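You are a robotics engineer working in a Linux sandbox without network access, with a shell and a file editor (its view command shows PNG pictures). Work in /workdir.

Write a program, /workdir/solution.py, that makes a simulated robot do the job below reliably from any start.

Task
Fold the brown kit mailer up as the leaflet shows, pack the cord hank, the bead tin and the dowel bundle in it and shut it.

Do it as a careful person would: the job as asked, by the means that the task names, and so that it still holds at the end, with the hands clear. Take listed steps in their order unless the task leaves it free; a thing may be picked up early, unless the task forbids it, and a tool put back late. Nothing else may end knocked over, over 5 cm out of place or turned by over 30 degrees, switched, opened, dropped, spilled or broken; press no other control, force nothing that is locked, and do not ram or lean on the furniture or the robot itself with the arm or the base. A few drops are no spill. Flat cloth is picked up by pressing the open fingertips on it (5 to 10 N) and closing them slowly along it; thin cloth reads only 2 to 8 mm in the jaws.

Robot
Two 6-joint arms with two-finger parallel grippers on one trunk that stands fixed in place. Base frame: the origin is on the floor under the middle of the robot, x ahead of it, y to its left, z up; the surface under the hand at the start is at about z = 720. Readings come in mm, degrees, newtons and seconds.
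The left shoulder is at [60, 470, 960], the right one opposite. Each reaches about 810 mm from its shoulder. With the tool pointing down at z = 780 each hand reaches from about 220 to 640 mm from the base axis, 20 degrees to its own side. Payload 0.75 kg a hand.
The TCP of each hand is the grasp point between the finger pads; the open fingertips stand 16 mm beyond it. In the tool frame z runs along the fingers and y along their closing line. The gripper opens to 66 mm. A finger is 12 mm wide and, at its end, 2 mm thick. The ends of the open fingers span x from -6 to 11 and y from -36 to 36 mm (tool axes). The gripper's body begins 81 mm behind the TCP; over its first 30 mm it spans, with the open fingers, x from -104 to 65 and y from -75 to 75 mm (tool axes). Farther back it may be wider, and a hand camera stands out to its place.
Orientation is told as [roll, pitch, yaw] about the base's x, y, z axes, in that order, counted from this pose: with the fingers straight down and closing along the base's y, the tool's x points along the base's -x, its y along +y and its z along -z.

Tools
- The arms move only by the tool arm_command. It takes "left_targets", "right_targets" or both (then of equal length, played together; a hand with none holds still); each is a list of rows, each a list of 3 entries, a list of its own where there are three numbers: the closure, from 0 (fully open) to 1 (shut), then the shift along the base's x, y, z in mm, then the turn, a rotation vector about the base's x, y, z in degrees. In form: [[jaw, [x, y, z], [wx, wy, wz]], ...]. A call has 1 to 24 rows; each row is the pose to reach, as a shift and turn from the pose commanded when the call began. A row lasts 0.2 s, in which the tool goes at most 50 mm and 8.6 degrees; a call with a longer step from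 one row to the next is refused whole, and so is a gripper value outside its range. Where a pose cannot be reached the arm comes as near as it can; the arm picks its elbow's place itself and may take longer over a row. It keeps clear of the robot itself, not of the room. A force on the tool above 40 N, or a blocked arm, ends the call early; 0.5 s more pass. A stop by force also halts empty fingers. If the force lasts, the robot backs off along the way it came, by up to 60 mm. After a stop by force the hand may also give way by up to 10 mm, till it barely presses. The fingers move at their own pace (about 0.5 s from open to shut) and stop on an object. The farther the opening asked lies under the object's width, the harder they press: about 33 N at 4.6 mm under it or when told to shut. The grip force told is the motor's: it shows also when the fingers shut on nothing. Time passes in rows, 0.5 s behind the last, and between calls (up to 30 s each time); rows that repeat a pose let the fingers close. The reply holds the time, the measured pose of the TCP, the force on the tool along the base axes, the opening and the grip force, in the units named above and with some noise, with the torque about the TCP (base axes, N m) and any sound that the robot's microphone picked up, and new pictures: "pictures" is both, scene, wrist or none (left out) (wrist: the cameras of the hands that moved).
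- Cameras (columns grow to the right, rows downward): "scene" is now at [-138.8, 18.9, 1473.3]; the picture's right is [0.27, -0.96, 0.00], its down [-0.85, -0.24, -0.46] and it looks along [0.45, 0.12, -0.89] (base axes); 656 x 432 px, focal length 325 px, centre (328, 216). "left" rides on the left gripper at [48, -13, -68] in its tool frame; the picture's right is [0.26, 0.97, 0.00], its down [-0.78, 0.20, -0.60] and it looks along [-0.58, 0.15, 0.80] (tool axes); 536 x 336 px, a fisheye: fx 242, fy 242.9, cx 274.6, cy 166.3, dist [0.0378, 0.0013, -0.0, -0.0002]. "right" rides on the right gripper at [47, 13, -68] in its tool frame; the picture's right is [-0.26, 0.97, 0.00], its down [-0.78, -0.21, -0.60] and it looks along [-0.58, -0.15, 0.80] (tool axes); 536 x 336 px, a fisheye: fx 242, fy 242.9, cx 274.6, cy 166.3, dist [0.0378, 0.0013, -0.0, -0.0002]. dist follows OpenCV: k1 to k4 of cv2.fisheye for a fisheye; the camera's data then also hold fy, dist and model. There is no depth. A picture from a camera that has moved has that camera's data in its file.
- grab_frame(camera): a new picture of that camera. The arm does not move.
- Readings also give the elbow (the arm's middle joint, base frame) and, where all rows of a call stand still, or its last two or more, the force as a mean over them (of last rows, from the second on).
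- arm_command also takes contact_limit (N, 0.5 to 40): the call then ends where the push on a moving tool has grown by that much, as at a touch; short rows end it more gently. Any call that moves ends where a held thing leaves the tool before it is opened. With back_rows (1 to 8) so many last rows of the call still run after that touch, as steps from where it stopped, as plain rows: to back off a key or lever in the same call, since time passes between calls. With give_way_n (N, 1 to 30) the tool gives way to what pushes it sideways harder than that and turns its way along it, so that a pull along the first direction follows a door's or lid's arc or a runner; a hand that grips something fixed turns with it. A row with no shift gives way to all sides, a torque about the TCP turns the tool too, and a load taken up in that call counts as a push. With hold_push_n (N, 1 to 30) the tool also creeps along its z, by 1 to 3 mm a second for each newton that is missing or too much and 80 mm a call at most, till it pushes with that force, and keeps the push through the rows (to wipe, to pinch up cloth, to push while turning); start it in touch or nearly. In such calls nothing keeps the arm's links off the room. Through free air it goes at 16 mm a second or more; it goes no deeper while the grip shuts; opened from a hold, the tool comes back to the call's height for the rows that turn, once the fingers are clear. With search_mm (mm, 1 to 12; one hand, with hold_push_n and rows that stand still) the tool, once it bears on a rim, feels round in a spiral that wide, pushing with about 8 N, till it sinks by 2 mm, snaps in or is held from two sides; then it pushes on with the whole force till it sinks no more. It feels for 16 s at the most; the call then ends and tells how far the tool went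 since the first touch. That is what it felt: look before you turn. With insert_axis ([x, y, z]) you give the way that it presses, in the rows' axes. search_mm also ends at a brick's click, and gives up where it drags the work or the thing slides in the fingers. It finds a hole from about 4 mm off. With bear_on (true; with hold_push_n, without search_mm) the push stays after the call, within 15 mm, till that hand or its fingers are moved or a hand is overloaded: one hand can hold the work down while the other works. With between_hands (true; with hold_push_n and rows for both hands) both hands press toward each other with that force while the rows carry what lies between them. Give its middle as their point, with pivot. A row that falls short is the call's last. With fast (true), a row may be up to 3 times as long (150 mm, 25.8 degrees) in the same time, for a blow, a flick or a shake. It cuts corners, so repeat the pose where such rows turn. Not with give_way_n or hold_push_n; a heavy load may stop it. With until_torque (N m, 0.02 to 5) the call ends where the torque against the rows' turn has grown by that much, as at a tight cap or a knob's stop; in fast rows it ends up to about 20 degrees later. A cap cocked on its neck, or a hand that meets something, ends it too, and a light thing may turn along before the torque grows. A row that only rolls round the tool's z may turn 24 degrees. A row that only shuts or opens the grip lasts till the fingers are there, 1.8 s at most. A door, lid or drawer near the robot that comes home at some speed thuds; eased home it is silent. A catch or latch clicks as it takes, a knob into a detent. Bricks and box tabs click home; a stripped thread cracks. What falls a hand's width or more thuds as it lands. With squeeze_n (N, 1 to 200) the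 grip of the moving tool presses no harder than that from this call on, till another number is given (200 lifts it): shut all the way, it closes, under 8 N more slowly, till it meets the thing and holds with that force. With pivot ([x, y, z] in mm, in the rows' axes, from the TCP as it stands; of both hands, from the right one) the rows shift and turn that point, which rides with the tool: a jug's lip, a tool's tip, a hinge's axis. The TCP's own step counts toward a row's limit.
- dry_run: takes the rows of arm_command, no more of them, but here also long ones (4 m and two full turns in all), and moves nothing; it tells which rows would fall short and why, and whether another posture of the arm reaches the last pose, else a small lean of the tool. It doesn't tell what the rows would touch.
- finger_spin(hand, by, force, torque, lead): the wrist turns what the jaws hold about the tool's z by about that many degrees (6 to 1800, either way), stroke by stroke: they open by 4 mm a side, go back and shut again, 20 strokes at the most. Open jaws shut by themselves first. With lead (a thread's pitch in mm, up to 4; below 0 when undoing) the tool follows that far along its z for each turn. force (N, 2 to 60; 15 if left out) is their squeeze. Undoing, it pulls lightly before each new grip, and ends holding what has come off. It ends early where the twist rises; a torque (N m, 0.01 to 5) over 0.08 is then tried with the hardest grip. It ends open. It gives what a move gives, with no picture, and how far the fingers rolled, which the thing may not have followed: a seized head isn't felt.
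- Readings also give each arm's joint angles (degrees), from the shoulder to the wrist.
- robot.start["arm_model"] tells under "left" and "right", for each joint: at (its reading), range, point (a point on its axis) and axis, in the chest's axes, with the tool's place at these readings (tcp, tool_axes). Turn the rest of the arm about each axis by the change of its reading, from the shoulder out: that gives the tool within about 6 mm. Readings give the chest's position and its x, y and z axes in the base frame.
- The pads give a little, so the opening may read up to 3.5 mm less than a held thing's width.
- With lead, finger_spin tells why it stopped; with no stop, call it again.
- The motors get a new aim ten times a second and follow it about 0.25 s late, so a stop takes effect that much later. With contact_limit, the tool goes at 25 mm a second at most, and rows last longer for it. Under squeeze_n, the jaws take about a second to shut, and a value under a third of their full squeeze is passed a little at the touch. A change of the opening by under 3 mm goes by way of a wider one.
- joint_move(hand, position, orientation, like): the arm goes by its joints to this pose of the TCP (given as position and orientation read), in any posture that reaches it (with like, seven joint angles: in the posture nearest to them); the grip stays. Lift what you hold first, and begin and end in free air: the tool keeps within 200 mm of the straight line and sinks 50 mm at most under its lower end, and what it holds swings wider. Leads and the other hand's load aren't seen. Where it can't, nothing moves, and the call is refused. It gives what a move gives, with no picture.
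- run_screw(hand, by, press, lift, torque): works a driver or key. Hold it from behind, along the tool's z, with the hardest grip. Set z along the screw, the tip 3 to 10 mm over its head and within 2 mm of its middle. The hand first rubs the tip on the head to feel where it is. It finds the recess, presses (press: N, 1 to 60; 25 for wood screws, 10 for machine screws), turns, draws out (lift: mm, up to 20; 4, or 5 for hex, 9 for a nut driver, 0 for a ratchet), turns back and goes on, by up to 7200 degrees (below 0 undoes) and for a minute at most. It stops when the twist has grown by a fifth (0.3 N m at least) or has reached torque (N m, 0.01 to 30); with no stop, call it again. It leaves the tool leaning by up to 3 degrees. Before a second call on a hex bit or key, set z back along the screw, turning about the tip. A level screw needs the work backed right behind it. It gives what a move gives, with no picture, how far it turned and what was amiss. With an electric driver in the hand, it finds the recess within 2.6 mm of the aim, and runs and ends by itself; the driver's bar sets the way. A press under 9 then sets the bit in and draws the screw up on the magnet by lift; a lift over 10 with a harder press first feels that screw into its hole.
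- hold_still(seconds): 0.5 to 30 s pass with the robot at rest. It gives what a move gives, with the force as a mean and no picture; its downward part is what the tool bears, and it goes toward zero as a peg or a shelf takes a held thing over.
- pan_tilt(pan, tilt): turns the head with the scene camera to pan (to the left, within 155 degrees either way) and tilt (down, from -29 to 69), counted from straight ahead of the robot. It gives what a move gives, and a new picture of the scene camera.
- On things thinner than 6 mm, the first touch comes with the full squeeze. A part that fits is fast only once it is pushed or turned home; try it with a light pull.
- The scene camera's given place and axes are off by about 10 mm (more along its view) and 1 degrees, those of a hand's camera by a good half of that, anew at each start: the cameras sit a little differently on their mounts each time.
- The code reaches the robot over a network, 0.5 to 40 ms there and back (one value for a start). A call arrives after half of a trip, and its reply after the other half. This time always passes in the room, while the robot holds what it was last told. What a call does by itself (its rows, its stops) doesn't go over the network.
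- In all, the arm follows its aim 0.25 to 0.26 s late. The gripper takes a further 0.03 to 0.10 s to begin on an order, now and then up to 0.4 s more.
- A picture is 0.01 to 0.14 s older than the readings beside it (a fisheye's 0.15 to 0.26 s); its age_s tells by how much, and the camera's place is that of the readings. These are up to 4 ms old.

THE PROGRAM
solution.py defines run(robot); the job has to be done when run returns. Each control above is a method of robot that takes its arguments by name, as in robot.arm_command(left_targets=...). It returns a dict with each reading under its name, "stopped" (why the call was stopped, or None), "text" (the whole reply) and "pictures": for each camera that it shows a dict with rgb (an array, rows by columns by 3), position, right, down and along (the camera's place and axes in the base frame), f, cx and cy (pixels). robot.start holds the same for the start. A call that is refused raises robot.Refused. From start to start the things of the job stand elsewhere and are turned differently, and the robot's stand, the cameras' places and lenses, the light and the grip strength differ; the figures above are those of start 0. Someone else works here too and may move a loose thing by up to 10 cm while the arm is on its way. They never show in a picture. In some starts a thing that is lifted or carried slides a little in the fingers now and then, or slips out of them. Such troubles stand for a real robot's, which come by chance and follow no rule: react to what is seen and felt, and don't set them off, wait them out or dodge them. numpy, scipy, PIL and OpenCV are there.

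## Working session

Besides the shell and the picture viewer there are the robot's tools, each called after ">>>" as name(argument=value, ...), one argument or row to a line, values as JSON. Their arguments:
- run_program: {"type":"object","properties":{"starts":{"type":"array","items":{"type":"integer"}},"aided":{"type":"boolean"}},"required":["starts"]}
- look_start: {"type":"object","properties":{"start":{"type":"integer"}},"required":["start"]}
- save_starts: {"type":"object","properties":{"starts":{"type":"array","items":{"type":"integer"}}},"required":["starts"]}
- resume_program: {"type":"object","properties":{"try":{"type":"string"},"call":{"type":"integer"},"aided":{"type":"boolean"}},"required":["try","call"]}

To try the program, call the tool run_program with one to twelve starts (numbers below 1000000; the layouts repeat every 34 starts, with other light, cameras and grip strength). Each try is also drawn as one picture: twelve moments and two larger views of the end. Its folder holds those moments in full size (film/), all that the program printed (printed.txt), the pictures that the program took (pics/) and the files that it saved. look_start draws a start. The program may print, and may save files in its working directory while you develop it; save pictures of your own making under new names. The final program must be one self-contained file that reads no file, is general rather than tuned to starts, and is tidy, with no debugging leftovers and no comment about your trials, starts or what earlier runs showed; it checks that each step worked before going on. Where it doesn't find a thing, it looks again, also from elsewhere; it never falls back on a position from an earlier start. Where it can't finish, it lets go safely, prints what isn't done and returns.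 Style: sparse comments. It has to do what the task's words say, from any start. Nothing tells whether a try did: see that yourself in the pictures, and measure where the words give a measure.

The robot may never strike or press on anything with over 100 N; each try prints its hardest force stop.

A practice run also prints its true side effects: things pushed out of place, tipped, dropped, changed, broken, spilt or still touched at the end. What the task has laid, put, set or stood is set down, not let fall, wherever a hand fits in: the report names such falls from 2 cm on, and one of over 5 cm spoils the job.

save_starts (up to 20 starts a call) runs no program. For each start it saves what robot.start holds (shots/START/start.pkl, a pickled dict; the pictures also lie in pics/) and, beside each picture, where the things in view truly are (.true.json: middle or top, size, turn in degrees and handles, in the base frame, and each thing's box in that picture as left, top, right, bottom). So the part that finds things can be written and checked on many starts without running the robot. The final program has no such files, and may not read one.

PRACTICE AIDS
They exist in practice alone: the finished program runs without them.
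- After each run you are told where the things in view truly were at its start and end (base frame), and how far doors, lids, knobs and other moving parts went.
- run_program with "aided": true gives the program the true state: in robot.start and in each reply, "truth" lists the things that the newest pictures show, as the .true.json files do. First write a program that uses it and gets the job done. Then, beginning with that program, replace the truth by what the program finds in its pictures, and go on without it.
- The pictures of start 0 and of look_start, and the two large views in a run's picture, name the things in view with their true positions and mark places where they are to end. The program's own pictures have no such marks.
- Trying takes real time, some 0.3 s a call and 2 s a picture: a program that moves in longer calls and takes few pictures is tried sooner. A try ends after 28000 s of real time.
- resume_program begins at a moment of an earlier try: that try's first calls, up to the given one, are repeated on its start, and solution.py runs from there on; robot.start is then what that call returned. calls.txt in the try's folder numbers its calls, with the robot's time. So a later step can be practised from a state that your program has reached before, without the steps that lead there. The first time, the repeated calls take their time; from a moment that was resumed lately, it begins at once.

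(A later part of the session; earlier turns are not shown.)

```bash
cd /workdir; sed -n 60,125p old/lib1.py; grep -l "click" runs/0[3-6]*/out.txt | tail -8
```

```text
    J.hands.swing({h:J.pose(h,(-30,215,140),*a) for h,a in atts.items()})
def pinch(J,h,panel,at,angs,toward,jaw=0,push=(0,0,0),back=0,up=0):
    "fingertips either side of a panel's point (flat coords, y toward the hand); tool axis nearest to toward (mirrored); up: roll hint"
    fl=vec(1,SIDE[h],1); p,R=folded(angs)[panel]; n=R[:,2]; z=fl*toward; z=unit(z-(z@n)*n)
    y=n*(-SIDE[h] if up==0 else SIDE[h])
    return Way(J.box(p+R@vec(at[0],at[1]*SIDE[h],1.4)-back*z),J.box.R@np.c_[np.cross(y,z),y,z],jaw,J.box.R@(fl*push))
def say(J,h,tag):
    tell(J,tag); note('       gap',J.hands[h].gap,J.robot.last[h+'_grasp_force'])
def side_wall(J,h):
    H=J.hands; P=J.pose; o=OTHER[h]
    H.swing({o:P(o,(0,70,130),15,10,180,0),h:P(h,(0,215,70),6,0,0,56)})
    hold(J,o,(0,36),15,10,180,f=17,high=90)
    a=pry(J,h,(0,155),(0,1),58,(6,0,0),66,f=8)
    if not a: raise Trouble('pry')
    lift(J,h,(0,14,8))
    H.go(h,P(h,(0,235,50),30,0,0,0),P(h,(0,215,8),45,0,0),free=True)
    def A(b,r=75): return P(h,(0,93.2+r*cos(b),1.4+r*sin(b)),np.interp(b,[10,85],[46,62]),0,0,push=2*vec(0,-sin(b),cos(b)))
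    H.go(h,P(h,(0,172,6),45,0,0),*[A(b) for b in (10,25,40,55,70,85,97)],step=12); tell(J,'b97')
    def T(y,z,fy=0,fz=0): return P(h,(0,y,z),62,0,0,push=(0,-fy,-fz))
    f=2
    while tip(J,h)[1]>85 and f<5:
        f+=1; H.go(h,T(83,75,f),step=3); tell(J,'more')
    for w in ((82,68,3,3),(81,63,3,10),(80,59,3,18),(80,58,3,22)):
        H.go(h,T(*w),step=3); tell(J,'press')
    wait(J,2); tell(J,'pressed')
    H.go(h,T(82,60,1,2),T(84,68),T(110,78),T(150,85),step=20); tell(J,'off')
    def O(y,z,jaw,lean,pitch,fy=0,fz=0): return P(h,(-4,y,z),lean,pitch,0,jaw,push=(0,-fy,-fz),finger=OUT)
    H.go(h,O(165,50,60,45,0),O(142,34,60,45,0),free=True)
    def B(b,r=46): return O(93.2+r*cos(b)+1.4*sin(b),1.4+r*sin(b),60,45,0,2.5*sin(b),-2.5*cos(b))
    H.go(h,B(50),B(65),B(80),B(89),step=10); tell(J,'up')
    H.go(h,O(96,47,46,22,0,2),O(96,40,40,15,14,2),O(96,32,36,13,22,2,1),O(96,34,22,7,22,1.5),O(95,42,12,3,22,1),step=8,swing=5,squeeze_n=35); say(J,h,'rolled')
    def C(z,jaw=0,d=0): return P(h,(-4,90.3,z),2,22,0,jaw,push=(0,0,-d))
    H.go(h,C(45,10)); H.go(h,C(45),rest=3); say(J,h,'shut')
    H.go(h,C(43,0,8),C(38,0,14),C(30,0,18),C(20,0,18),C(14,0,18),step=3); say(J,h,'drawn')
    H.go(h,C(22),C(22,26),rest=1); H.go(h,C(85,26)); say(J,h,'open')
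    def D(z,d=0): return P(h,(-4,88,z),8,22,0,0,push=(0,0,-d))
    H.go(h,D(85),D(68),free=True)
    H.heard=''; H.go(h,D(62,8),D(62,16),D(62,26),step=3,rest=4); say(J,h,'top')
    H.go(h,D(62),D(90)); lift(J,o,(0,10,90)); tell(J,'done')
SIZES={'cord hank':(84,41,20),'bead tin':(44,44,20),'dowel bundle':(110,25,17)}
OPEN={'front':85,'back':85,**{h+' '+n:90 for h in SIDE for n in ('front ear','back ear','outer','top','inner')},'right wing':20}
def true_item(J,name,off=(8.4,.7,.4)):
    if name not in truth(J): J.hands.look('scene')
    t=truth(J)[name]; return vec(t['centre'][0]+off[0],t['centre'][1]+off[1],t['yaw'])
def pack(J,name,h,at,roll,lean,pitch):
    H=J.hands; P=J.pose; x,y,yaw=true_item(J,name); L,W,Z=SIZES[name]; round_=L==W
    level=attitude(SIDE[h],lean,pitch if round_ else 0,roll); there=vec(x,y,TABLE+5)
    opts=[rz(a)@level for a in (range(0,360,15) if round_ else (yaw-90,yaw+90))]; note([H[h].joints(there+90*UP,R) for R in opts[:2]])
    end=H[h].joints(*P(h,(*at,100),lean,pitch,roll)[:2])
    tree=cKDTree(card_points(J.box,OPEN))
    def room(R): return min(tree.query(hand_points(Way(there+z*UP,R,min(66,W+30))))[0].min() for z in (0,45,90))
    R=max(opts,key=lambda R:min(H[h].margin(there,R),H[h].margin(there+90*UP,R),room(R)-8,25)-.03*np.abs(H[h].joints(there,R)-end).max()); note('room',room(R))
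    H.swing({h:Way(there+vec(-60,60*SIDE[h],130),R,min(66,W+30))}); H.go(h,Way(there+60*UP,R),free=True); H.go(h,Way(there+30*UP,R),free=True); H.settle([h]); H.go(h,Way(there,R),free=True); tell(J,'at')
    H.go(h,Way(there,R,0),rest=3,squeeze_n=18); say(J,h,'grip'); H.carrying=True
    H.go(h,Way(there+30*UP,R),Way(there+vec(0,30*SIDE[h],40),R)); H.swing({h:P(h,(-30,260,90),lean,pitch,roll,0)}); H.go(h,P(h,(-30,150,95),lean,pitch,roll),P(h,(at[0]-25,at[1],95),lean,pitch,roll),free=True); H.settle([h]); say(J,h,'over')
    z=9+(0 if round_ else W/2*sin(pitch))
    H.go(h,P(h,(at[0]-10,at[1],60),lean,pitch,roll),P(h,(*at,z),lean,pitch,roll),free=True,step=20); say(J,h,'down'); H.carrying=False
    H.go(h,P(h,(*at,z),lean,pitch,roll,W+7),rest=2)
    H.go(h,P(h,(at[0]-10,at[1],60),lean,pitch,roll,None),P(h,(at[0]-25,at[1],95),lean,pitch,roll,None),P(h,(-50,230,120),lean,pitch,roll,None)); tell(J,'out')
    H.swing({h:P(h,(-60,280,200),10,0,0,66)}); H.look('scene')
    t=truth(J).get(name); b=Frame(*true_box(J)); note('   ',name,t and (b.local(vec(*t['centre'])),t['yaw']-b.yaw,t['tilt']))
def tuck_grip(J,h,ang,jaw=0,back=0,beta=28,at=(247,62),push=(0,0,0)):
    u=folded(ang)['tuck'][1][:,0]
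    return pinch(J,h,'tuck',at,ang,-cos(beta)*OUT-sin(beta)*u,jaw,push,back,up=1)
def grab_wall(J,h):
    H=J.hands; P=J.pose
runs/050_start14/out.txt
runs/054_start14/out.txt
```

```bash
cd /workdir; ls; wc -l src/*.py dev/*.py; cat mk.py; cat src/a_geom.py
```

```text
__pycache__
build.sh
dev
mk.py
old
pics
runs
shots
solution.py
src
start0
tmp
   271 src/a_geom.py
    85 src/b_view.py
   168 src/c_blank.py
    79 src/c_panels.py
   169 src/d_bench.py
   347 src/e_fold.py
   139 src/f_pack.py
   127 src/g_job.py
    57 dev/base.py
    58 dev/dry.py
    24 dev/e1.py
    31 dev/e2.py
    40 dev/flatfit.py
    47 dev/hands.py
   122 dev/harness.py
    18 dev/lg.py
   171 dev/lib1.py
   101 dev/model.py
    10 dev/ps.py
    19 dev/x1.py
    20 dev/x10.py
    15 dev/x11.py
    19 dev/x12.py
    16 dev/x13.py
    16 dev/x14.py
    16 dev/x15.py
    22 dev/x16.py
    21 dev/x17.py
    25 dev/x18.py
    20 dev/x19.py
    21 dev/x2.py
     6 dev/x20.py
    10 dev/x21.py
    13 dev/x22.py
    18 dev/x23.py
    13 dev/x24.py
    17 dev/x25.py
    14 dev/x3.py
    36 dev/x30.py
    20 dev/x4.py
    25 dev/x5.py
    16 dev/x6.py
    29 dev/x7.py
    25 dev/x8.py
    29 dev/x9.py
  2565 total
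#!/usr/bin/env python3
"mk.py final | mk.py [see=bi] [last=7] [exp=x1] [from=063:120]"
import sys,glob,base64,pickle,py_compile
s=''.join(open(f).read() for f in sorted(glob.glob('/workdir/src/*.py')))
if sys.argv[1:]!=['final']:
    o=dict(a.split('=') for a in sys.argv[1:]); r=None
    if 'from' in o:
        run,call=o['from'].split(':'); d=glob.glob('/workdir/runs/%s*'%run)[0]; cps=pickle.load(open(d+'/cps.pkl','rb'))
        if int(call) not in cps: sys.exit('checkpoints: %s'%sorted(cps))
        r=int(call),base64.b64encode(cps[int(call)]).decode()
    s+=open('/workdir/dev/harness.py').read()+'RESUME=%r\nSEEING=%r\nLAST=%s\n'%(r,o.get('see',''),o.get('last',9))
    if 'exp' in o: s+=open('/workdir/dev/%s.py'%o['exp']).read()
open('/workdir/solution.py','w').write(s); py_compile.compile('/workdir/solution.py',doraise=True)
"""Folds a roll-end mailer, packs three things in it and shuts it. Lengths in mm, angles in degrees."""
import re
from collections import namedtuple

import cv2
import numpy as np
from scipy.optimize import least_squares
from scipy.spatial import cKDTree
from scipy.spatial.transform import Rotation

SIDE = {'left': 1, 'right': -1}
OTHER = {'left': 'right', 'right': 'left'}
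DOWN = np.diag([-1., 1., -1.])
UP = np.array([0., 0., 1.])
TABLE = 720.
CARD = 2.8


class Trouble(Exception):
    pass


# ---------------------------------------------------------------- geometry

def vec(*a):
    return np.array(a, float)


def unit(v):
    v = np.asarray(v, float)
    return v / np.linalg.norm(v, axis=-1, keepdims=True)


def turn(w):
    return cv2.Rodrigues(np.radians(np.asarray(w, float)))[0]


def turn_of(R):
    return Rotation.from_matrix(R).as_rotvec(degrees=True)


def rx(a):
    return turn([a, 0, 0])


def ry(a):
    return turn([0, a, 0])


def rz(a):
    return turn([0, 0, a])


def sin(a):
    return np.sin(np.radians(a))


def cos(a):
    return np.cos(np.radians(a))


def atan2(y, x):
    return np.degrees(np.arctan2(y, x))


def wrap(a, period=360):
    return (a + period / 2) % period - period / 2


# ---------------------------------------------------------------- arms

JOINT_LOW = vec(-175, -104, 2, -175, 8, -175)
JOINT_HIGH = vec(175, 70, 178, 175, 126, 175)
STIFFNESS = vec(1., 4.6, 4., .9, 3., .2)  # N m per degree
TIP = vec(3.5, 0, 15.6)

# A waypoint: the point between the fingertips, the tool's axes, the opening and a force to exert there.
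Way = namedtuple('Way', 'p R jaw push', defaults=(None, np.zeros(3)))


def shoulder(hand):
    return vec(60, 470 * SIDE[hand], 960)


def forward(hand, q):
    s = SIDE[hand]
    R = rz(-s * q[0]) @ ry(q[1])
    p = shoulder(hand) + R @ vec(60, 0, 300)
    R = R @ ry(q[2])
    p = p + 300 * R[:, 2]
    R = R @ rz(-s * q[3]) @ ry(q[4]) @ rz(-s * q[5])
    return p + 200 * R[:, 2], R


def inverse(hand, p, R):
    s = SIDE[hand]
    w = p - 200 * R[:, 2] - shoulder(hand)
    upper, flat, d = np.hypot(60, 300), np.hypot(w[0], w[1]), np.linalg.norm(w)
    heading, rise = atan2(w[1], w[0]), atan2(flat, w[2])
    q1 = rise - np.degrees(np.arccos(min(1, (upper ** 2 + d * d - 9e4) / (2 * upper * d)))) - 11.31
    fore = rise + np.degrees(np.arccos(min(1, (9e4 + d * d - upper ** 2) / (600 * d))))
    M = (rz(heading) @ ry(fore)).T @ R
    return vec(-s * heading, q1, fore - q1, -s * atan2(M[1, 2], M[0, 2]),
               np.degrees(np.arccos(np.clip(M[2, 2], -1, 1))), -s * atan2(M[2, 1], -M[2, 0]))


def slack(q):
    """How far the joints sag under the arm's weight, and how far friction holds them back."""
    elbow = sin(q[1] + q[2])
    load = .6 * sin(q[1] + 11) + .4 * elbow
    return vec(0, 1.55 * load, .15 + .23 * elbow, 0, 0, 0), vec(.12, .24 + .78 * load, .28 + .13 * elbow, .17, .16, .2)


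def read_pose(reply, hand):
    R = Rotation.from_euler('xyz', reply[hand + '_orientation'], degrees=True).as_matrix() @ DOWN
    return np.array(reply[hand + '_position'], float), R


def camera_pose(picture):
    axes = np.array([picture['right'], picture['down'], picture['along']], float).T
    return np.array(picture['position'], float), Rotation.from_matrix(axes).as_matrix()


def subdivide(last, waypoints, step, swing):
    """Rows of waypoints, one for each hand, no longer than step and swing."""
    rows = []
    for points in waypoints:
        points = [b._replace(jaw=a.jaw) if b.jaw is None else b for a, b in zip(last, points)]
        legs = [(a, b, turn_of(b.R @ a.R.T)) for a, b in zip(last, points)]
        n = int(np.ceil(max(max(np.linalg.norm(b.p - a.p) / step, np.linalg.norm(w) / swing, 1) for a, b, w in legs) - 1e-3))
        rows += [[Way(a.p + (b.p - a.p) * f, turn(w * f) @ a.R, a.jaw + (b.jaw - a.jaw) * f, a.push + (b.push - a.push) * f)
                  for a, b, w in legs] for f in np.arange(1, n + 1) / n]
        last = points
    return rows


class Arm:
    """One arm in true coordinates: undoes the joints' offsets, sag and friction."""

    def __init__(self, name, reply):
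        self.name, self.side = name, SIDE[name]
        self.offset, self.mount = np.zeros(6), np.zeros(6)
        self.take(reply)
        self.start_afresh()
        self.jaw = self.gap
        (p, R), (camera_p, camera_R) = read_pose(reply, name), camera_pose(reply['pictures'][name])
        self.seat = R.T @ (camera_p - p), R.T @ camera_R

    def take(self, reply):
        self.q = inverse(self.name, *read_pose(reply, self.name))
        self.gap = float(reply[self.name + '_finger_gap'])
        self.force = np.array(reply.get(self.name + '_mean force', reply[self.name + '_contact_force']), float)

    def at_ease(self):
        """The command that holds the arm where it is."""
        return forward(self.name, self.q - slack(self.q)[0])

    def start_afresh(self):
        self.sent, self.aim, self.strained = self.at_ease(), self.q.copy(), self.q.copy()
        self.lead, self.drift, self.push = np.zeros(6), np.zeros(3), np.zeros(3)

    def pose(self, q=None):
        """The point between the fingertips and the tool's axes."""
        p, R = forward(self.name, (self.q if q is None else q) + self.offset)
        return p + R @ TIP, R

    def joints(self, tip, R):
        return inverse(self.name, tip - R @ TIP, R) - self.offset

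    def margin(self, tip, R):
        q = self.joints(tip, R)
        return min((q - JOINT_LOW).min(), (JOINT_HIGH - q).min())

    def jacobian(self, q):
        tip = self.pose(q)[0]
        return np.array([self.pose(q + step)[0] - tip for step in np.eye(6) * .01]) * 100

    def command(self, q, push):
        strained = q + (np.degrees(self.jacobian(q) @ push / 1000) / STIFFNESS if push.any() else 0)
        self.lead = np.clip(self.lead + (strained - self.strained) / .12, -1, 1)
        self.aim, self.strained, self.push = q, strained, push
        sag, friction = slack(q)
        p, R = forward(self.name, strained - sag + friction * self.lead)
        return p + self.drift, R

    def miss(self):
        return self.pose(self.aim)[0] - self.pose()[0]

    def here(self):
        return Way(*self.pose(self.aim), self.jaw, self.push)

    def sweep(self, ways):
        """Joint by joint from pose to pose, so that the wrist unwinds the way that its range allows."""
        stops, path = [self.aim] + [self.joints(w.p, w.R) for w in ways], []
        for a, b, way in zip(stops, stops[1:], ways):
            n = int((np.abs(b - a) / (5, 5, 5, 7.5, 7.5, 7.5)).max()) + 1
            path += [Way(*self.pose(a + (b - a) * f), way.jaw) for f in np.arange(1, n + 1) / n]
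        return path


class Hands:
    def __init__(self, robot):
        self.robot, self.reply, self.heard, self.carrying = robot, robot.start, '', None
        self.arms = {h: Arm(h, robot.start) for h in SIDE}

    def __getitem__(self, hand):
        return self.arms[hand]

    def take(self, reply):
        self.reply = reply
        self.heard += ' '.join(line for line in reply['text'].split('\n') if line.startswith('heard'))
        for arm in self.arms.values():
            arm.take(reply)
        return reply

    def move(self, paths, step=38., swing=7., rest=0, free=0., pictures='none', **options):
        """paths: hand -> waypoints, as many for each hand. free: nothing is touched; this share of the miss is learnt."""
        arms = [self[h] for h in paths]
        dense = subdivide([a.here() for a in arms], zip(*paths.values()), step, swing)
        dense += [dense[-1]] * rest
        for i, arm in enumerate(arms):
            if min(arm.margin(*points[i][:2]) for points in dense) < min(0, arm.margin(*arm.here()[:2]) - 1):
                raise Trouble("a place is out of the %s hand's reach" % arm.name)
        rows = [[Way(*a.command(a.joints(w.p, w.R), w.push), w.jaw) for a, w in zip(arms, points)] for points in dense]
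        self.send(arms, subdivide([Way(*a.sent, a.jaw) for a in arms], rows, 49.5, 8.5), pictures, options)
        for arm in arms if free else ():
            arm.drift = arm.drift + free * np.clip(arm.miss(), -5, 5)

    def send(self, arms, rows, pictures, options):
        while rows:
            size = int(np.ceil(len(rows) / np.ceil(len(rows) / 24)))
            part = list(zip(*rows[:size]))
            targets = {a.name + '_targets': [[float(np.clip(1 - jaw / 66, 0, 1)), (p - a.sent[0]).tolist(),
                                              turn_of(R @ a.sent[1].T).tolist()] for p, R, jaw, _ in mine]
                       for a, mine in zip(arms, part)}
            reply = self.take(self.robot.arm_command(**targets, pictures='none' if rows[size:] else pictures, **options))
            for arm, mine in zip(arms, part):
                arm.sent, arm.jaw = mine[-1][:2], mine[-1][2]
            stop = reply['stopped'] or ''
            if 'left the tool' in stop and not self.carrying:
                # A flap slid off the fingers. The stop has eased both hands, so both take up their aims again.
                idle = [a for a in self.arms.values() if a not in arms]
                rows = rows[int(re.search(r'row (\d+)', stop)[1]):] or rows[-1:]
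                rows, arms = [row + [Way(*a.sent, a.jaw) for a in idle] for row in rows], arms + idle
                for arm in arms:
                    arm.sent = arm.at_ease()
                rows = subdivide([Way(*a.sent, w.jaw) for a, w in zip(arms, rows[0])], rows, 49.5, 8.5)
            elif stop or 'out of reach' in reply['text']:
                for arm in self.arms.values() if stop else arms:
                    arm.start_afresh()
                raise Trouble(stop or 'an arm fell short')
            else:
                rows = rows[size:]

    def go(self, hand, *waypoints, **options):
        self.move({hand: waypoints}, **options)

    def reach(self, hand, *waypoints):
        """Through free air, and on till the hand has come to rest on its aim."""
        self.go(hand, *waypoints, step=25, free=.7)
        arm = self[hand]
        for _ in range(2):
            if np.linalg.norm(arm.miss()) > 2.5:
                arm.strained = arm.joints(arm.pose()[0], arm.here().R)
                self.go(hand, arm.here(), free=.4)

    def wait(self, seconds):
        self.take(self.robot.hold_still(seconds=seconds))

    def look(self, camera):
        return View(self.robot.grab_frame(camera=camera)['pictures'][camera], self.arms.get(camera))
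```

```bash
cd /workdir; cat src/b_view.py src/c_blank.py src/c_panels.py
```

```text
# ---------------------------------------------------------------- pictures

def sample(image, px):
    px = np.asarray(px, np.float32)
    return cv2.remap(image, px[..., 0], px[..., 1], cv2.INTER_LINEAR, borderMode=cv2.BORDER_REPLICATE)


class View:
    def __init__(self, picture, arm=None):
        self.data, self.arm = picture, arm
        self.rgb = cv2.GaussianBlur(np.asarray(picture['rgb'], np.float32), (0, 0), .6)
        self.red = np.ascontiguousarray(self.rgb[..., 0])
        self.brown = self.rgb @ np.float32([1, -.75, -.25])
        self.p, self.R = camera_pose(picture)
        if arm:
            self.seat, self.gap = arm.seat, arm.gap
            R = self.R @ arm.seat[1].T
            self.q = inverse(arm.name, self.p - R @ arm.seat[0], R)
            self.replaced()

    def replaced(self):
        self.p, self.R = self.placed(self.arm.offset, self.arm.mount)
        return self

    def seated(self, mount):
        return self.seat[0] + mount[3:], turn(mount[:3]) @ self.seat[1]

    def placed(self, offset, mount):
        p, R = forward(self.arm.name, self.q + offset)
        seat_p, seat_R = self.seated(mount)
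        return p + R @ seat_p, R @ seat_R

    def project(self, points, pose=None):
        p, R = pose or (self.p, self.R)
        X, c = (points - p) @ R, self.data
        if 'dist' in c:
            r = np.maximum(np.hypot(X[..., 0], X[..., 1]), 1e-9)
            t, k = np.arctan2(r, X[..., 2]), c['dist']
            t2 = t * t
            scale = t * (1 + t2 * (k[0] + t2 * (k[1] + t2 * (k[2] + t2 * k[3])))) / r
        else:
            scale = 1 / np.maximum(X[..., 2], 1e-6)
        return np.stack([c['f'] * scale * X[..., 0] + c['cx'], c.get('fy', c['f']) * scale * X[..., 1] + c['cy']], -1)

    def inside(self, px, border=4):
        h, w = self.red.shape
        ok = (px[..., 0] > border) & (px[..., 0] < w - 1 - border) & (px[..., 1] > border) & (px[..., 1] < h - 1 - border)
        if 'dist' in self.data:
            ok &= np.hypot(px[..., 0] - self.data['cx'], px[..., 1] - self.data['cy']) < 262
        return ok

    def plan(self, xs, ys, z):
        """The picture laid flat on a level plane, and where it shows that plane."""
        X, Y = np.meshgrid(xs, ys, indexing='ij')
        px = self.project(np.stack([X, Y, np.full_like(X, z)], -1))
        return sample(self.rgb, px), self.inside(px)

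    def across(self, points, along, outward, pose=None):
        """Pixels of edge points and their outward normals in the picture."""
        px = self.project(points, pose)
        t = self.project(points + .5 * along, pose) - px
        n = unit(np.stack([t[:, 1], -t[:, 0]], 1) + 1e-12)
        return px, n * np.sign(((self.project(points + .5 * outward, pose) - px) * n).sum(1))[:, None]


def steps(image, px, n, reach):
    """How much the picture falls outward, every half pixel within reach."""
    s = np.arange(-reach - 1, reach + 1.01, .5)
    line = sample(image, px[:, None] + s[None, :, None] * n[:, None])
    return s[2:-2], line[:, :-4] - line[:, 4:], line[:, :-4]


def peaks(s, score):
    k, i = np.clip(score.argmax(1), 1, len(s) - 2), np.arange(len(score))
    a, b, c = score[i, k - 1], score[i, k], score[i, k + 1]
    return s[k] + .5 * np.clip(.5 * (a - c) / np.minimum(a - 2 * b + c, -1e-6), -1, 1), (i, k)


def card_map(rgb, seen):
    """1 on card, -1 on the table, 0 where it is neither."""
    tint = (rgb @ np.float32([1, -.75, -.25])) / (rgb.mean(-1) + 12)
    bright = rgb[..., 0] > .4 * np.percentile(rgb[..., 0][seen & (tint > .05)], 75) if (seen & (tint > .05)).any() else seen
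    return np.float32(((tint > .05) & (tint < .5) & bright) * 1. - ((tint < -.03) & (rgb[..., 1] > .95 * rgb[..., 2]))) * seen


# ---------------------------------------------------------------- the flat blank
# Box frame: origin under the base's middle, x toward the lid, y to the left.

RIM = [(269, 0), (269, 58), (266, 69), (259, 76), (250, 79), (217.5, 79), (217.5, 83.5), (211, 83.5), (192, 132),
       (159, 132), (135, 116), (122, 105), (116, 94), None, (109, 92), (108, 114), (93, 139), (61, 139), None,
       (55, 141), (55, 151), (51, 151), (48, 213), (40, 213), None, (15, 213), (0, 213), (-15, 213), None, (-40, 213),
       (-48, 213), (-51, 151), (-55, 151), (-55, 141), None, (-61, 139), (-93, 139), (-108, 114), (-109, 92),
       (-111, 88), (-111, 20)]
SLOTS = [(39, 85), (17, 85), (17, 89), (39, 89), None, (-17, 85), (-39, 85), (-39, 89), (-17, 89)]
OUTLINE = np.array([p for p in RIM if p] + [(p[0], -p[1]) for p in RIM[::-1] if p], float)


def rim_points(line, spacing=5.):
    points, normals = [], []
    for a, b in zip(line, line[1:]):
        if a and b and np.hypot(b[0] - a[0], b[1] - a[1]) > 6:
            a, b = vec(*a), vec(*b)
            t, n = unit(b - a), max(1, int(np.linalg.norm(b - a) / spacing))
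            for f in (np.arange(n) + .5) / n:
                p = a + 1.5 * t + (b - a - 3 * t) * f
                points += [(p[0], p[1], CARD), (p[0], -p[1], CARD)]
                normals += [(t[1], -t[0], 0), (t[1], t[0], 0)]
    return np.array(points), np.array(normals)


BLANK = rim_points(RIM + [None] + SLOTS)


class Frame:
    def __init__(self, x, y, yaw):
        self.x, self.y, self.yaw = x, y, yaw
        self.origin, self.R = vec(x, y, TABLE), rz(yaw)

    def __call__(self, *p):
        return self.origin + np.asarray(p[0] if len(p) == 1 else p, float) @ self.R.T

    def local(self, p):
        return (p - self.origin) @ self.R

    def values(self):
        return vec(self.x, self.y, self.yaw)


def search_blank(view, near, reach, yaws, scales=(1.,), cell=4.):
    """The place where the blank's shape best covers what looks like card."""
    span = int(300 / cell)
    grid = np.arange(-span - int(reach / cell), span + int(reach / cell) + 1) * cell
    seen = card_map(*view.plan(near[0] + grid, near[1] + grid, TABLE + CARD))
    best = (-np.inf,)
    for yaw in yaws:
        for scale in scales:
            shape = np.zeros((2 * span + 1,) * 2, np.uint8)
            corners = (OUTLINE @ rz(yaw)[:2, :2].T * scale / cell + span)[:, ::-1]
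            cv2.fillPoly(shape, [np.int32(corners * 16)], 1, shift=4)
            band = cv2.dilate(shape, np.ones((13, 13))) - cv2.erode(shape, np.ones((13, 13)))
            weight = np.float32(band * (2. * shape - 1) + .25 * shape)
            score = cv2.matchTemplate(seen, weight, cv2.TM_CCORR) / np.abs(weight).sum()
            i, j = np.unravel_index(score.argmax(), score.shape)
            if score[i, j] > best[0]:
                best = score[i, j], Frame(near[0] + grid[i + span], near[1] + grid[j + span], yaw), scale
    return best


def blank_edges(view, frame, pose, reach):
    """Points of the blank's rim, the pixels where they are found and the normals there."""
    points, out = frame(BLANK[0]), BLANK[1] @ frame.R.T
    points[:, 2] -= CARD / 2 * (((pose[0] - points) * out).sum(1) > 0)
    px, n = view.across(points, np.cross(out, UP), out, pose)
    s, tint, _ = steps(view.brown, px, n, reach)
    _, fall, level = steps(view.red, px, n, reach)
    off, at = peaks(s, tint if reach > 3 else np.where(tint > 2, fall, 0))
    ok = view.inside(px) & (tint[at] > 5) & (level[at] - fall[at] > .3 * level[at])
    return frame.local(points[ok]), (px + off[:, None] * n)[ok], n[ok]


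def edge_misses(view, frame, pose, edges):
    return ((view.project(frame(edges[0]), pose) - edges[1]) * edges[2]).sum(1)


def fit_camera(view, frame, pose, reaches=(18, 12, 8, 5, 3, 3)):
    """Moves the camera till the blank fits its picture; gives the pose and the edges that fit."""
    def moved(x):
        return pose[0] + x[3:], turn(x[:3]) @ pose[1]
    x = np.zeros(6)
    for reach in reaches:
        edges = blank_edges(view, frame, moved(x), reach)
        x = least_squares(lambda x: np.r_[edge_misses(view, frame, moved(x), edges) * 6 / reach, x[:3] / 4, x[3:] / 15],
                          x, loss='cauchy', max_nfev=12).x
    good = np.abs(edge_misses(view, frame, moved(x), edges)) < 1.2
    return moved(x), tuple(e[good] for e in edges), good.mean() if len(good) else 0.


def match_blank(view, frame):
    """Where a hand's camera stands in the box frame, or None."""
    _, found, scale = search_blank(view, frame.origin, 88, frame.yaw + np.arange(-12, 13, 3), (.9, .95, 1, 1.05, 1.1))
    back = frame.R @ found.R.T
    guess = frame.origin + back @ (view.p - found.origin) / scale, back @ view.R
    fits = [fit_camera(view, frame, pose) for pose in (guess, (view.p, view.R))]
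    (p, R), edges, share = max(fits, key=lambda f: len(f[1][0]))
    return (frame.local(p), frame.R.T @ R) if len(edges[0]) > 70 and share > .65 else None


# ---------------------------------------------------------------- calibration

def finger_edges(gap):
    """Outline of the fingertips in the tool frame: points, directions, outward directions."""
    lines = [((7.3, -.4, 15.6), (-.2, -.4, 15.6), (0, 0, 1), 5), ((-1.9, -.2, 13.6), (-13.4, 2.7, -20), (-1, 0, 0), 10),
             ((8.7, 1.8, 13.6), (14.3, 10.2, -10), (1, 0, 0), 10)]
    rows = []
    for s in (1, -1):
        for a, b, out, count in lines:
            a, b = (vec(p[0], s * (gap / 2 + p[1]), p[2]) for p in (a, b))
            rows += [(a + (b - a) * f, unit(b - a), out) for f in np.linspace(0, 1, count)]
    return tuple(np.array(column, float) for column in zip(*rows))


def match_fingers(views):
    """The fingertips' edges in pictures taken with the same opening."""
    view = views[0]
    image = np.mean([np.log(v.rgb.mean(-1) + 8) for v in views], 0)
    points, along, out = finger_edges(view.gap)
    p, R = view.seat
    px, n = view.across(points, along, out, view.seat)
    grid = np.arange(-15, 15.1, 1.25)
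    shifts = np.stack(np.meshgrid(grid, grid, grid), -1).reshape(-1, 3)
    px = view.project(points[None] - shifts[:, None], view.seat)
    x = shifts[np.minimum(sample(image, px + 2.5 * n) - sample(image, px - 2.5 * n), .7).sum(1).argmax()]
    for reach in (5, 3, 3):
        px, n = view.across(points, along, out, (p + x, R))
        s, fall, _ = steps(np.exp(image), px, n, reach)
        off, at = peaks(s, -fall)
        ok = fall[at] < -8
        edges = points[ok], (px + off[:, None] * n)[ok], n[ok]
        x = least_squares(lambda x: ((view.project(edges[0], (p + x, R)) - edges[1]) * edges[2]).sum(1), x, loss='cauchy').x
    return view, edges, x


def solve_calibration(hands, frame, matches, fingers):
    """Joint offsets, camera mounts and the blank's place, from all pictures at once."""
    spread = np.r_[np.tile(np.r_[1.5, 1, 1, 3, 2, 3, [.7] * 3, [6] * 3], 2), 30, 30, 5]
    start = np.r_[np.zeros(24), frame.values()]
    part = {'left': slice(0, 12), 'right': slice(12, 24)}
    marks = np.array([(x, y, z) for x in (-40, 40) for y in (-40, 40) for z in (0, 120)], float)

    def misses(x):
        box, out = Frame(*x[24:]), []
        for view, (p, R) in matches:
            mine = x[part[view.arm.name]]
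            told_p, told_R = view.placed(mine[:6], mine[6:])
            out.append((box.local(told_p + marks @ told_R.T) - p - marks @ R.T).ravel())
        return np.array(out)

    def residual(x):
        out = [misses(x).ravel() / 1.7, (x - start) / spread]
        for view, edges, _ in fingers:
            pose = view.seated(x[part[view.arm.name]][6:])
            out.append(((view.project(edges[0], pose) - edges[1]) * edges[2]).sum(1) / 1.5)
        return np.concatenate(out)

    x = start.copy()
    for view, _, shift in fingers:
        x[part[view.arm.name]][9:] = shift
    x = least_squares(residual, x, x_scale=spread, loss='soft_l1').x
    for h in SIDE:
        hands[h].offset, hands[h].mount = x[part[h]][:6], x[part[h]][6:]
    return Frame(*x[24:]), np.sqrt((misses(x) ** 2).mean(1))


# ---------------------------------------------------------------- the hinged panels

def mirrored(half):
    return half + [(x, -y) for x, y in half[::-1]]


def panel_table():
    """name -> parent, a point of the crease, its axis and the outline, all as on the flat blank."""
    table = {
        'base': (None, (0, 0), (1, 0), mirrored([(-54, 93), (54, 93)])),
        'front': ('base', (-54, 0), (0, 1), mirrored([(-54, 90), (-111, 90)])),
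        'back': ('base', (54, 0), (0, -1), mirrored([(54, 90), (112, 90)])),
        'lid': ('back', (112, 0), (0, -1), mirrored([(112, 82), (216.7, 82)])),
        'tuck': ('lid', (216.7, 0), (0, -1), mirrored([(216.7, 79), (250, 79), (259, 76), (266, 69), (269, 58)]))}
    for hand, s in SIDE.items():
        for name, parent, y, outline in (
                ('front ear', 'front', 90, [(-57, 90), (-61, 139), (-93, 139), (-108, 114), (-109, 90)]),
                ('back ear', 'back', 90, [(57, 90), (61, 139), (93, 139), (108, 114), (109, 90)]),
                ('outer', 'base', 93.2, [(-55, 93.2), (-55, 151.2), (55, 151.2), (55, 93.2)]),
                ('top', hand + ' outer', 151.2, [(-51, 151.2), (-51, 158.1), (51, 158.1), (51, 151.2)]),
                ('inner', hand + ' top', 158.1, [(-51, 158.1), (-48, 213), (48, 213), (51, 158.1)]),
                ('wing', 'lid', 82, [(114, 82), (116, 94), (122, 105), (135, 116), (159, 132), (192, 132), (211, 82)])):
            table[hand + ' ' + name] = (parent, (0, s * y), (s, 0), [(x, s * y) for x, y in outline])
    return {name: (parent, vec(*at, CARD / 2), vec(*axis, 0), np.c_[outline, np.full(len(outline), CARD / 2)])
            for name, (parent, at, axis, outline) in table.items()}


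PANELS = panel_table()


def folded(angles):
    """name -> shift and turn that take a panel from the flat blank to its place."""
    places = {None: (np.zeros(3), np.eye(3))}
    for name, (parent, at, axis, _) in PANELS.items():
        p, R = places[parent]
        bend = turn(axis * angles.get(name, 0.))
        places[name] = p + R @ (at - bend @ at), R @ bend
    del places[None]
    return places


# ---------------------------------------------------------------- room for the hands

def block(low, high, spacing=9.):
    """Points that fill the space between two sections (z, x from, x to, y from, y to)."""
    points = []
    for z, x0, x1, y0, y1 in np.linspace(low, high, int(abs(high[0] - low[0]) / spacing) + 2):
        xs, ys = (np.linspace(a, b, int(abs(b - a) / spacing) + 2) for a, b in ((x0, x1), (y0, y1)))
        points += [(x, y, z) for x in xs for y in ys]
    return np.array(points)


SIZES = {'bead tin': (44, 44, 20), 'cord hank': (84, 41, 20), 'dowel bundle': (110, 25, 17)}
FINGER = [(15.6, -1.2, 8.3, -.4, 1.1), (-30, -17, 19, 3.6, 17.3), (-55, -24, 31, 4, 26), (-81, -24, 25, 4, 28)]
FINGER_POINTS = np.vstack([block(a, b) for a, b in zip(FINGER, FINGER[1:])])
BODY_POINTS = np.vstack([block((-81, -30, 22, -75, 75), (-111, -30, 22, -75, 75), 12),
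                         block((-95, -104, 0, -26, 26), (-142, -104, 0, -26, 26), 12),
                         block((-64, 40, 66, -30, 30), (-95, 20, 66, -30, 30), 12),
                         block((-111, -36, 36, -36, 36), (-235, -36, 36, -36, 36), 20)])


def hand_points(way, load=None):
    """load: the size of a thing between the fingers."""
    finger = FINGER_POINTS + (0, (load[1] if load else way.jaw) / 2, 0)
    points = [finger, finger * (1, -1, 1), BODY_POINTS]
    if load:
        section = -load[0] / 2, load[0] / 2, -load[1] / 2, load[1] / 2
        points.append(TIP + block((-16, *section), (5, *section)))
    return way.p + (np.vstack(points) - TIP) @ way.R.T


def card_points(box, angles):
    points = []
    for name, (p, R) in folded(angles).items():
        (x0, y0, z), (x1, y1, _) = PANELS[name][3].min(0), PANELS[name][3].max(0)
        points.append(p + np.unique(block((z, x0, x1, y0, y1), (z, x0, x1, y0, y1), 7), axis=0) @ R.T)
    return box(np.vstack(points))
```

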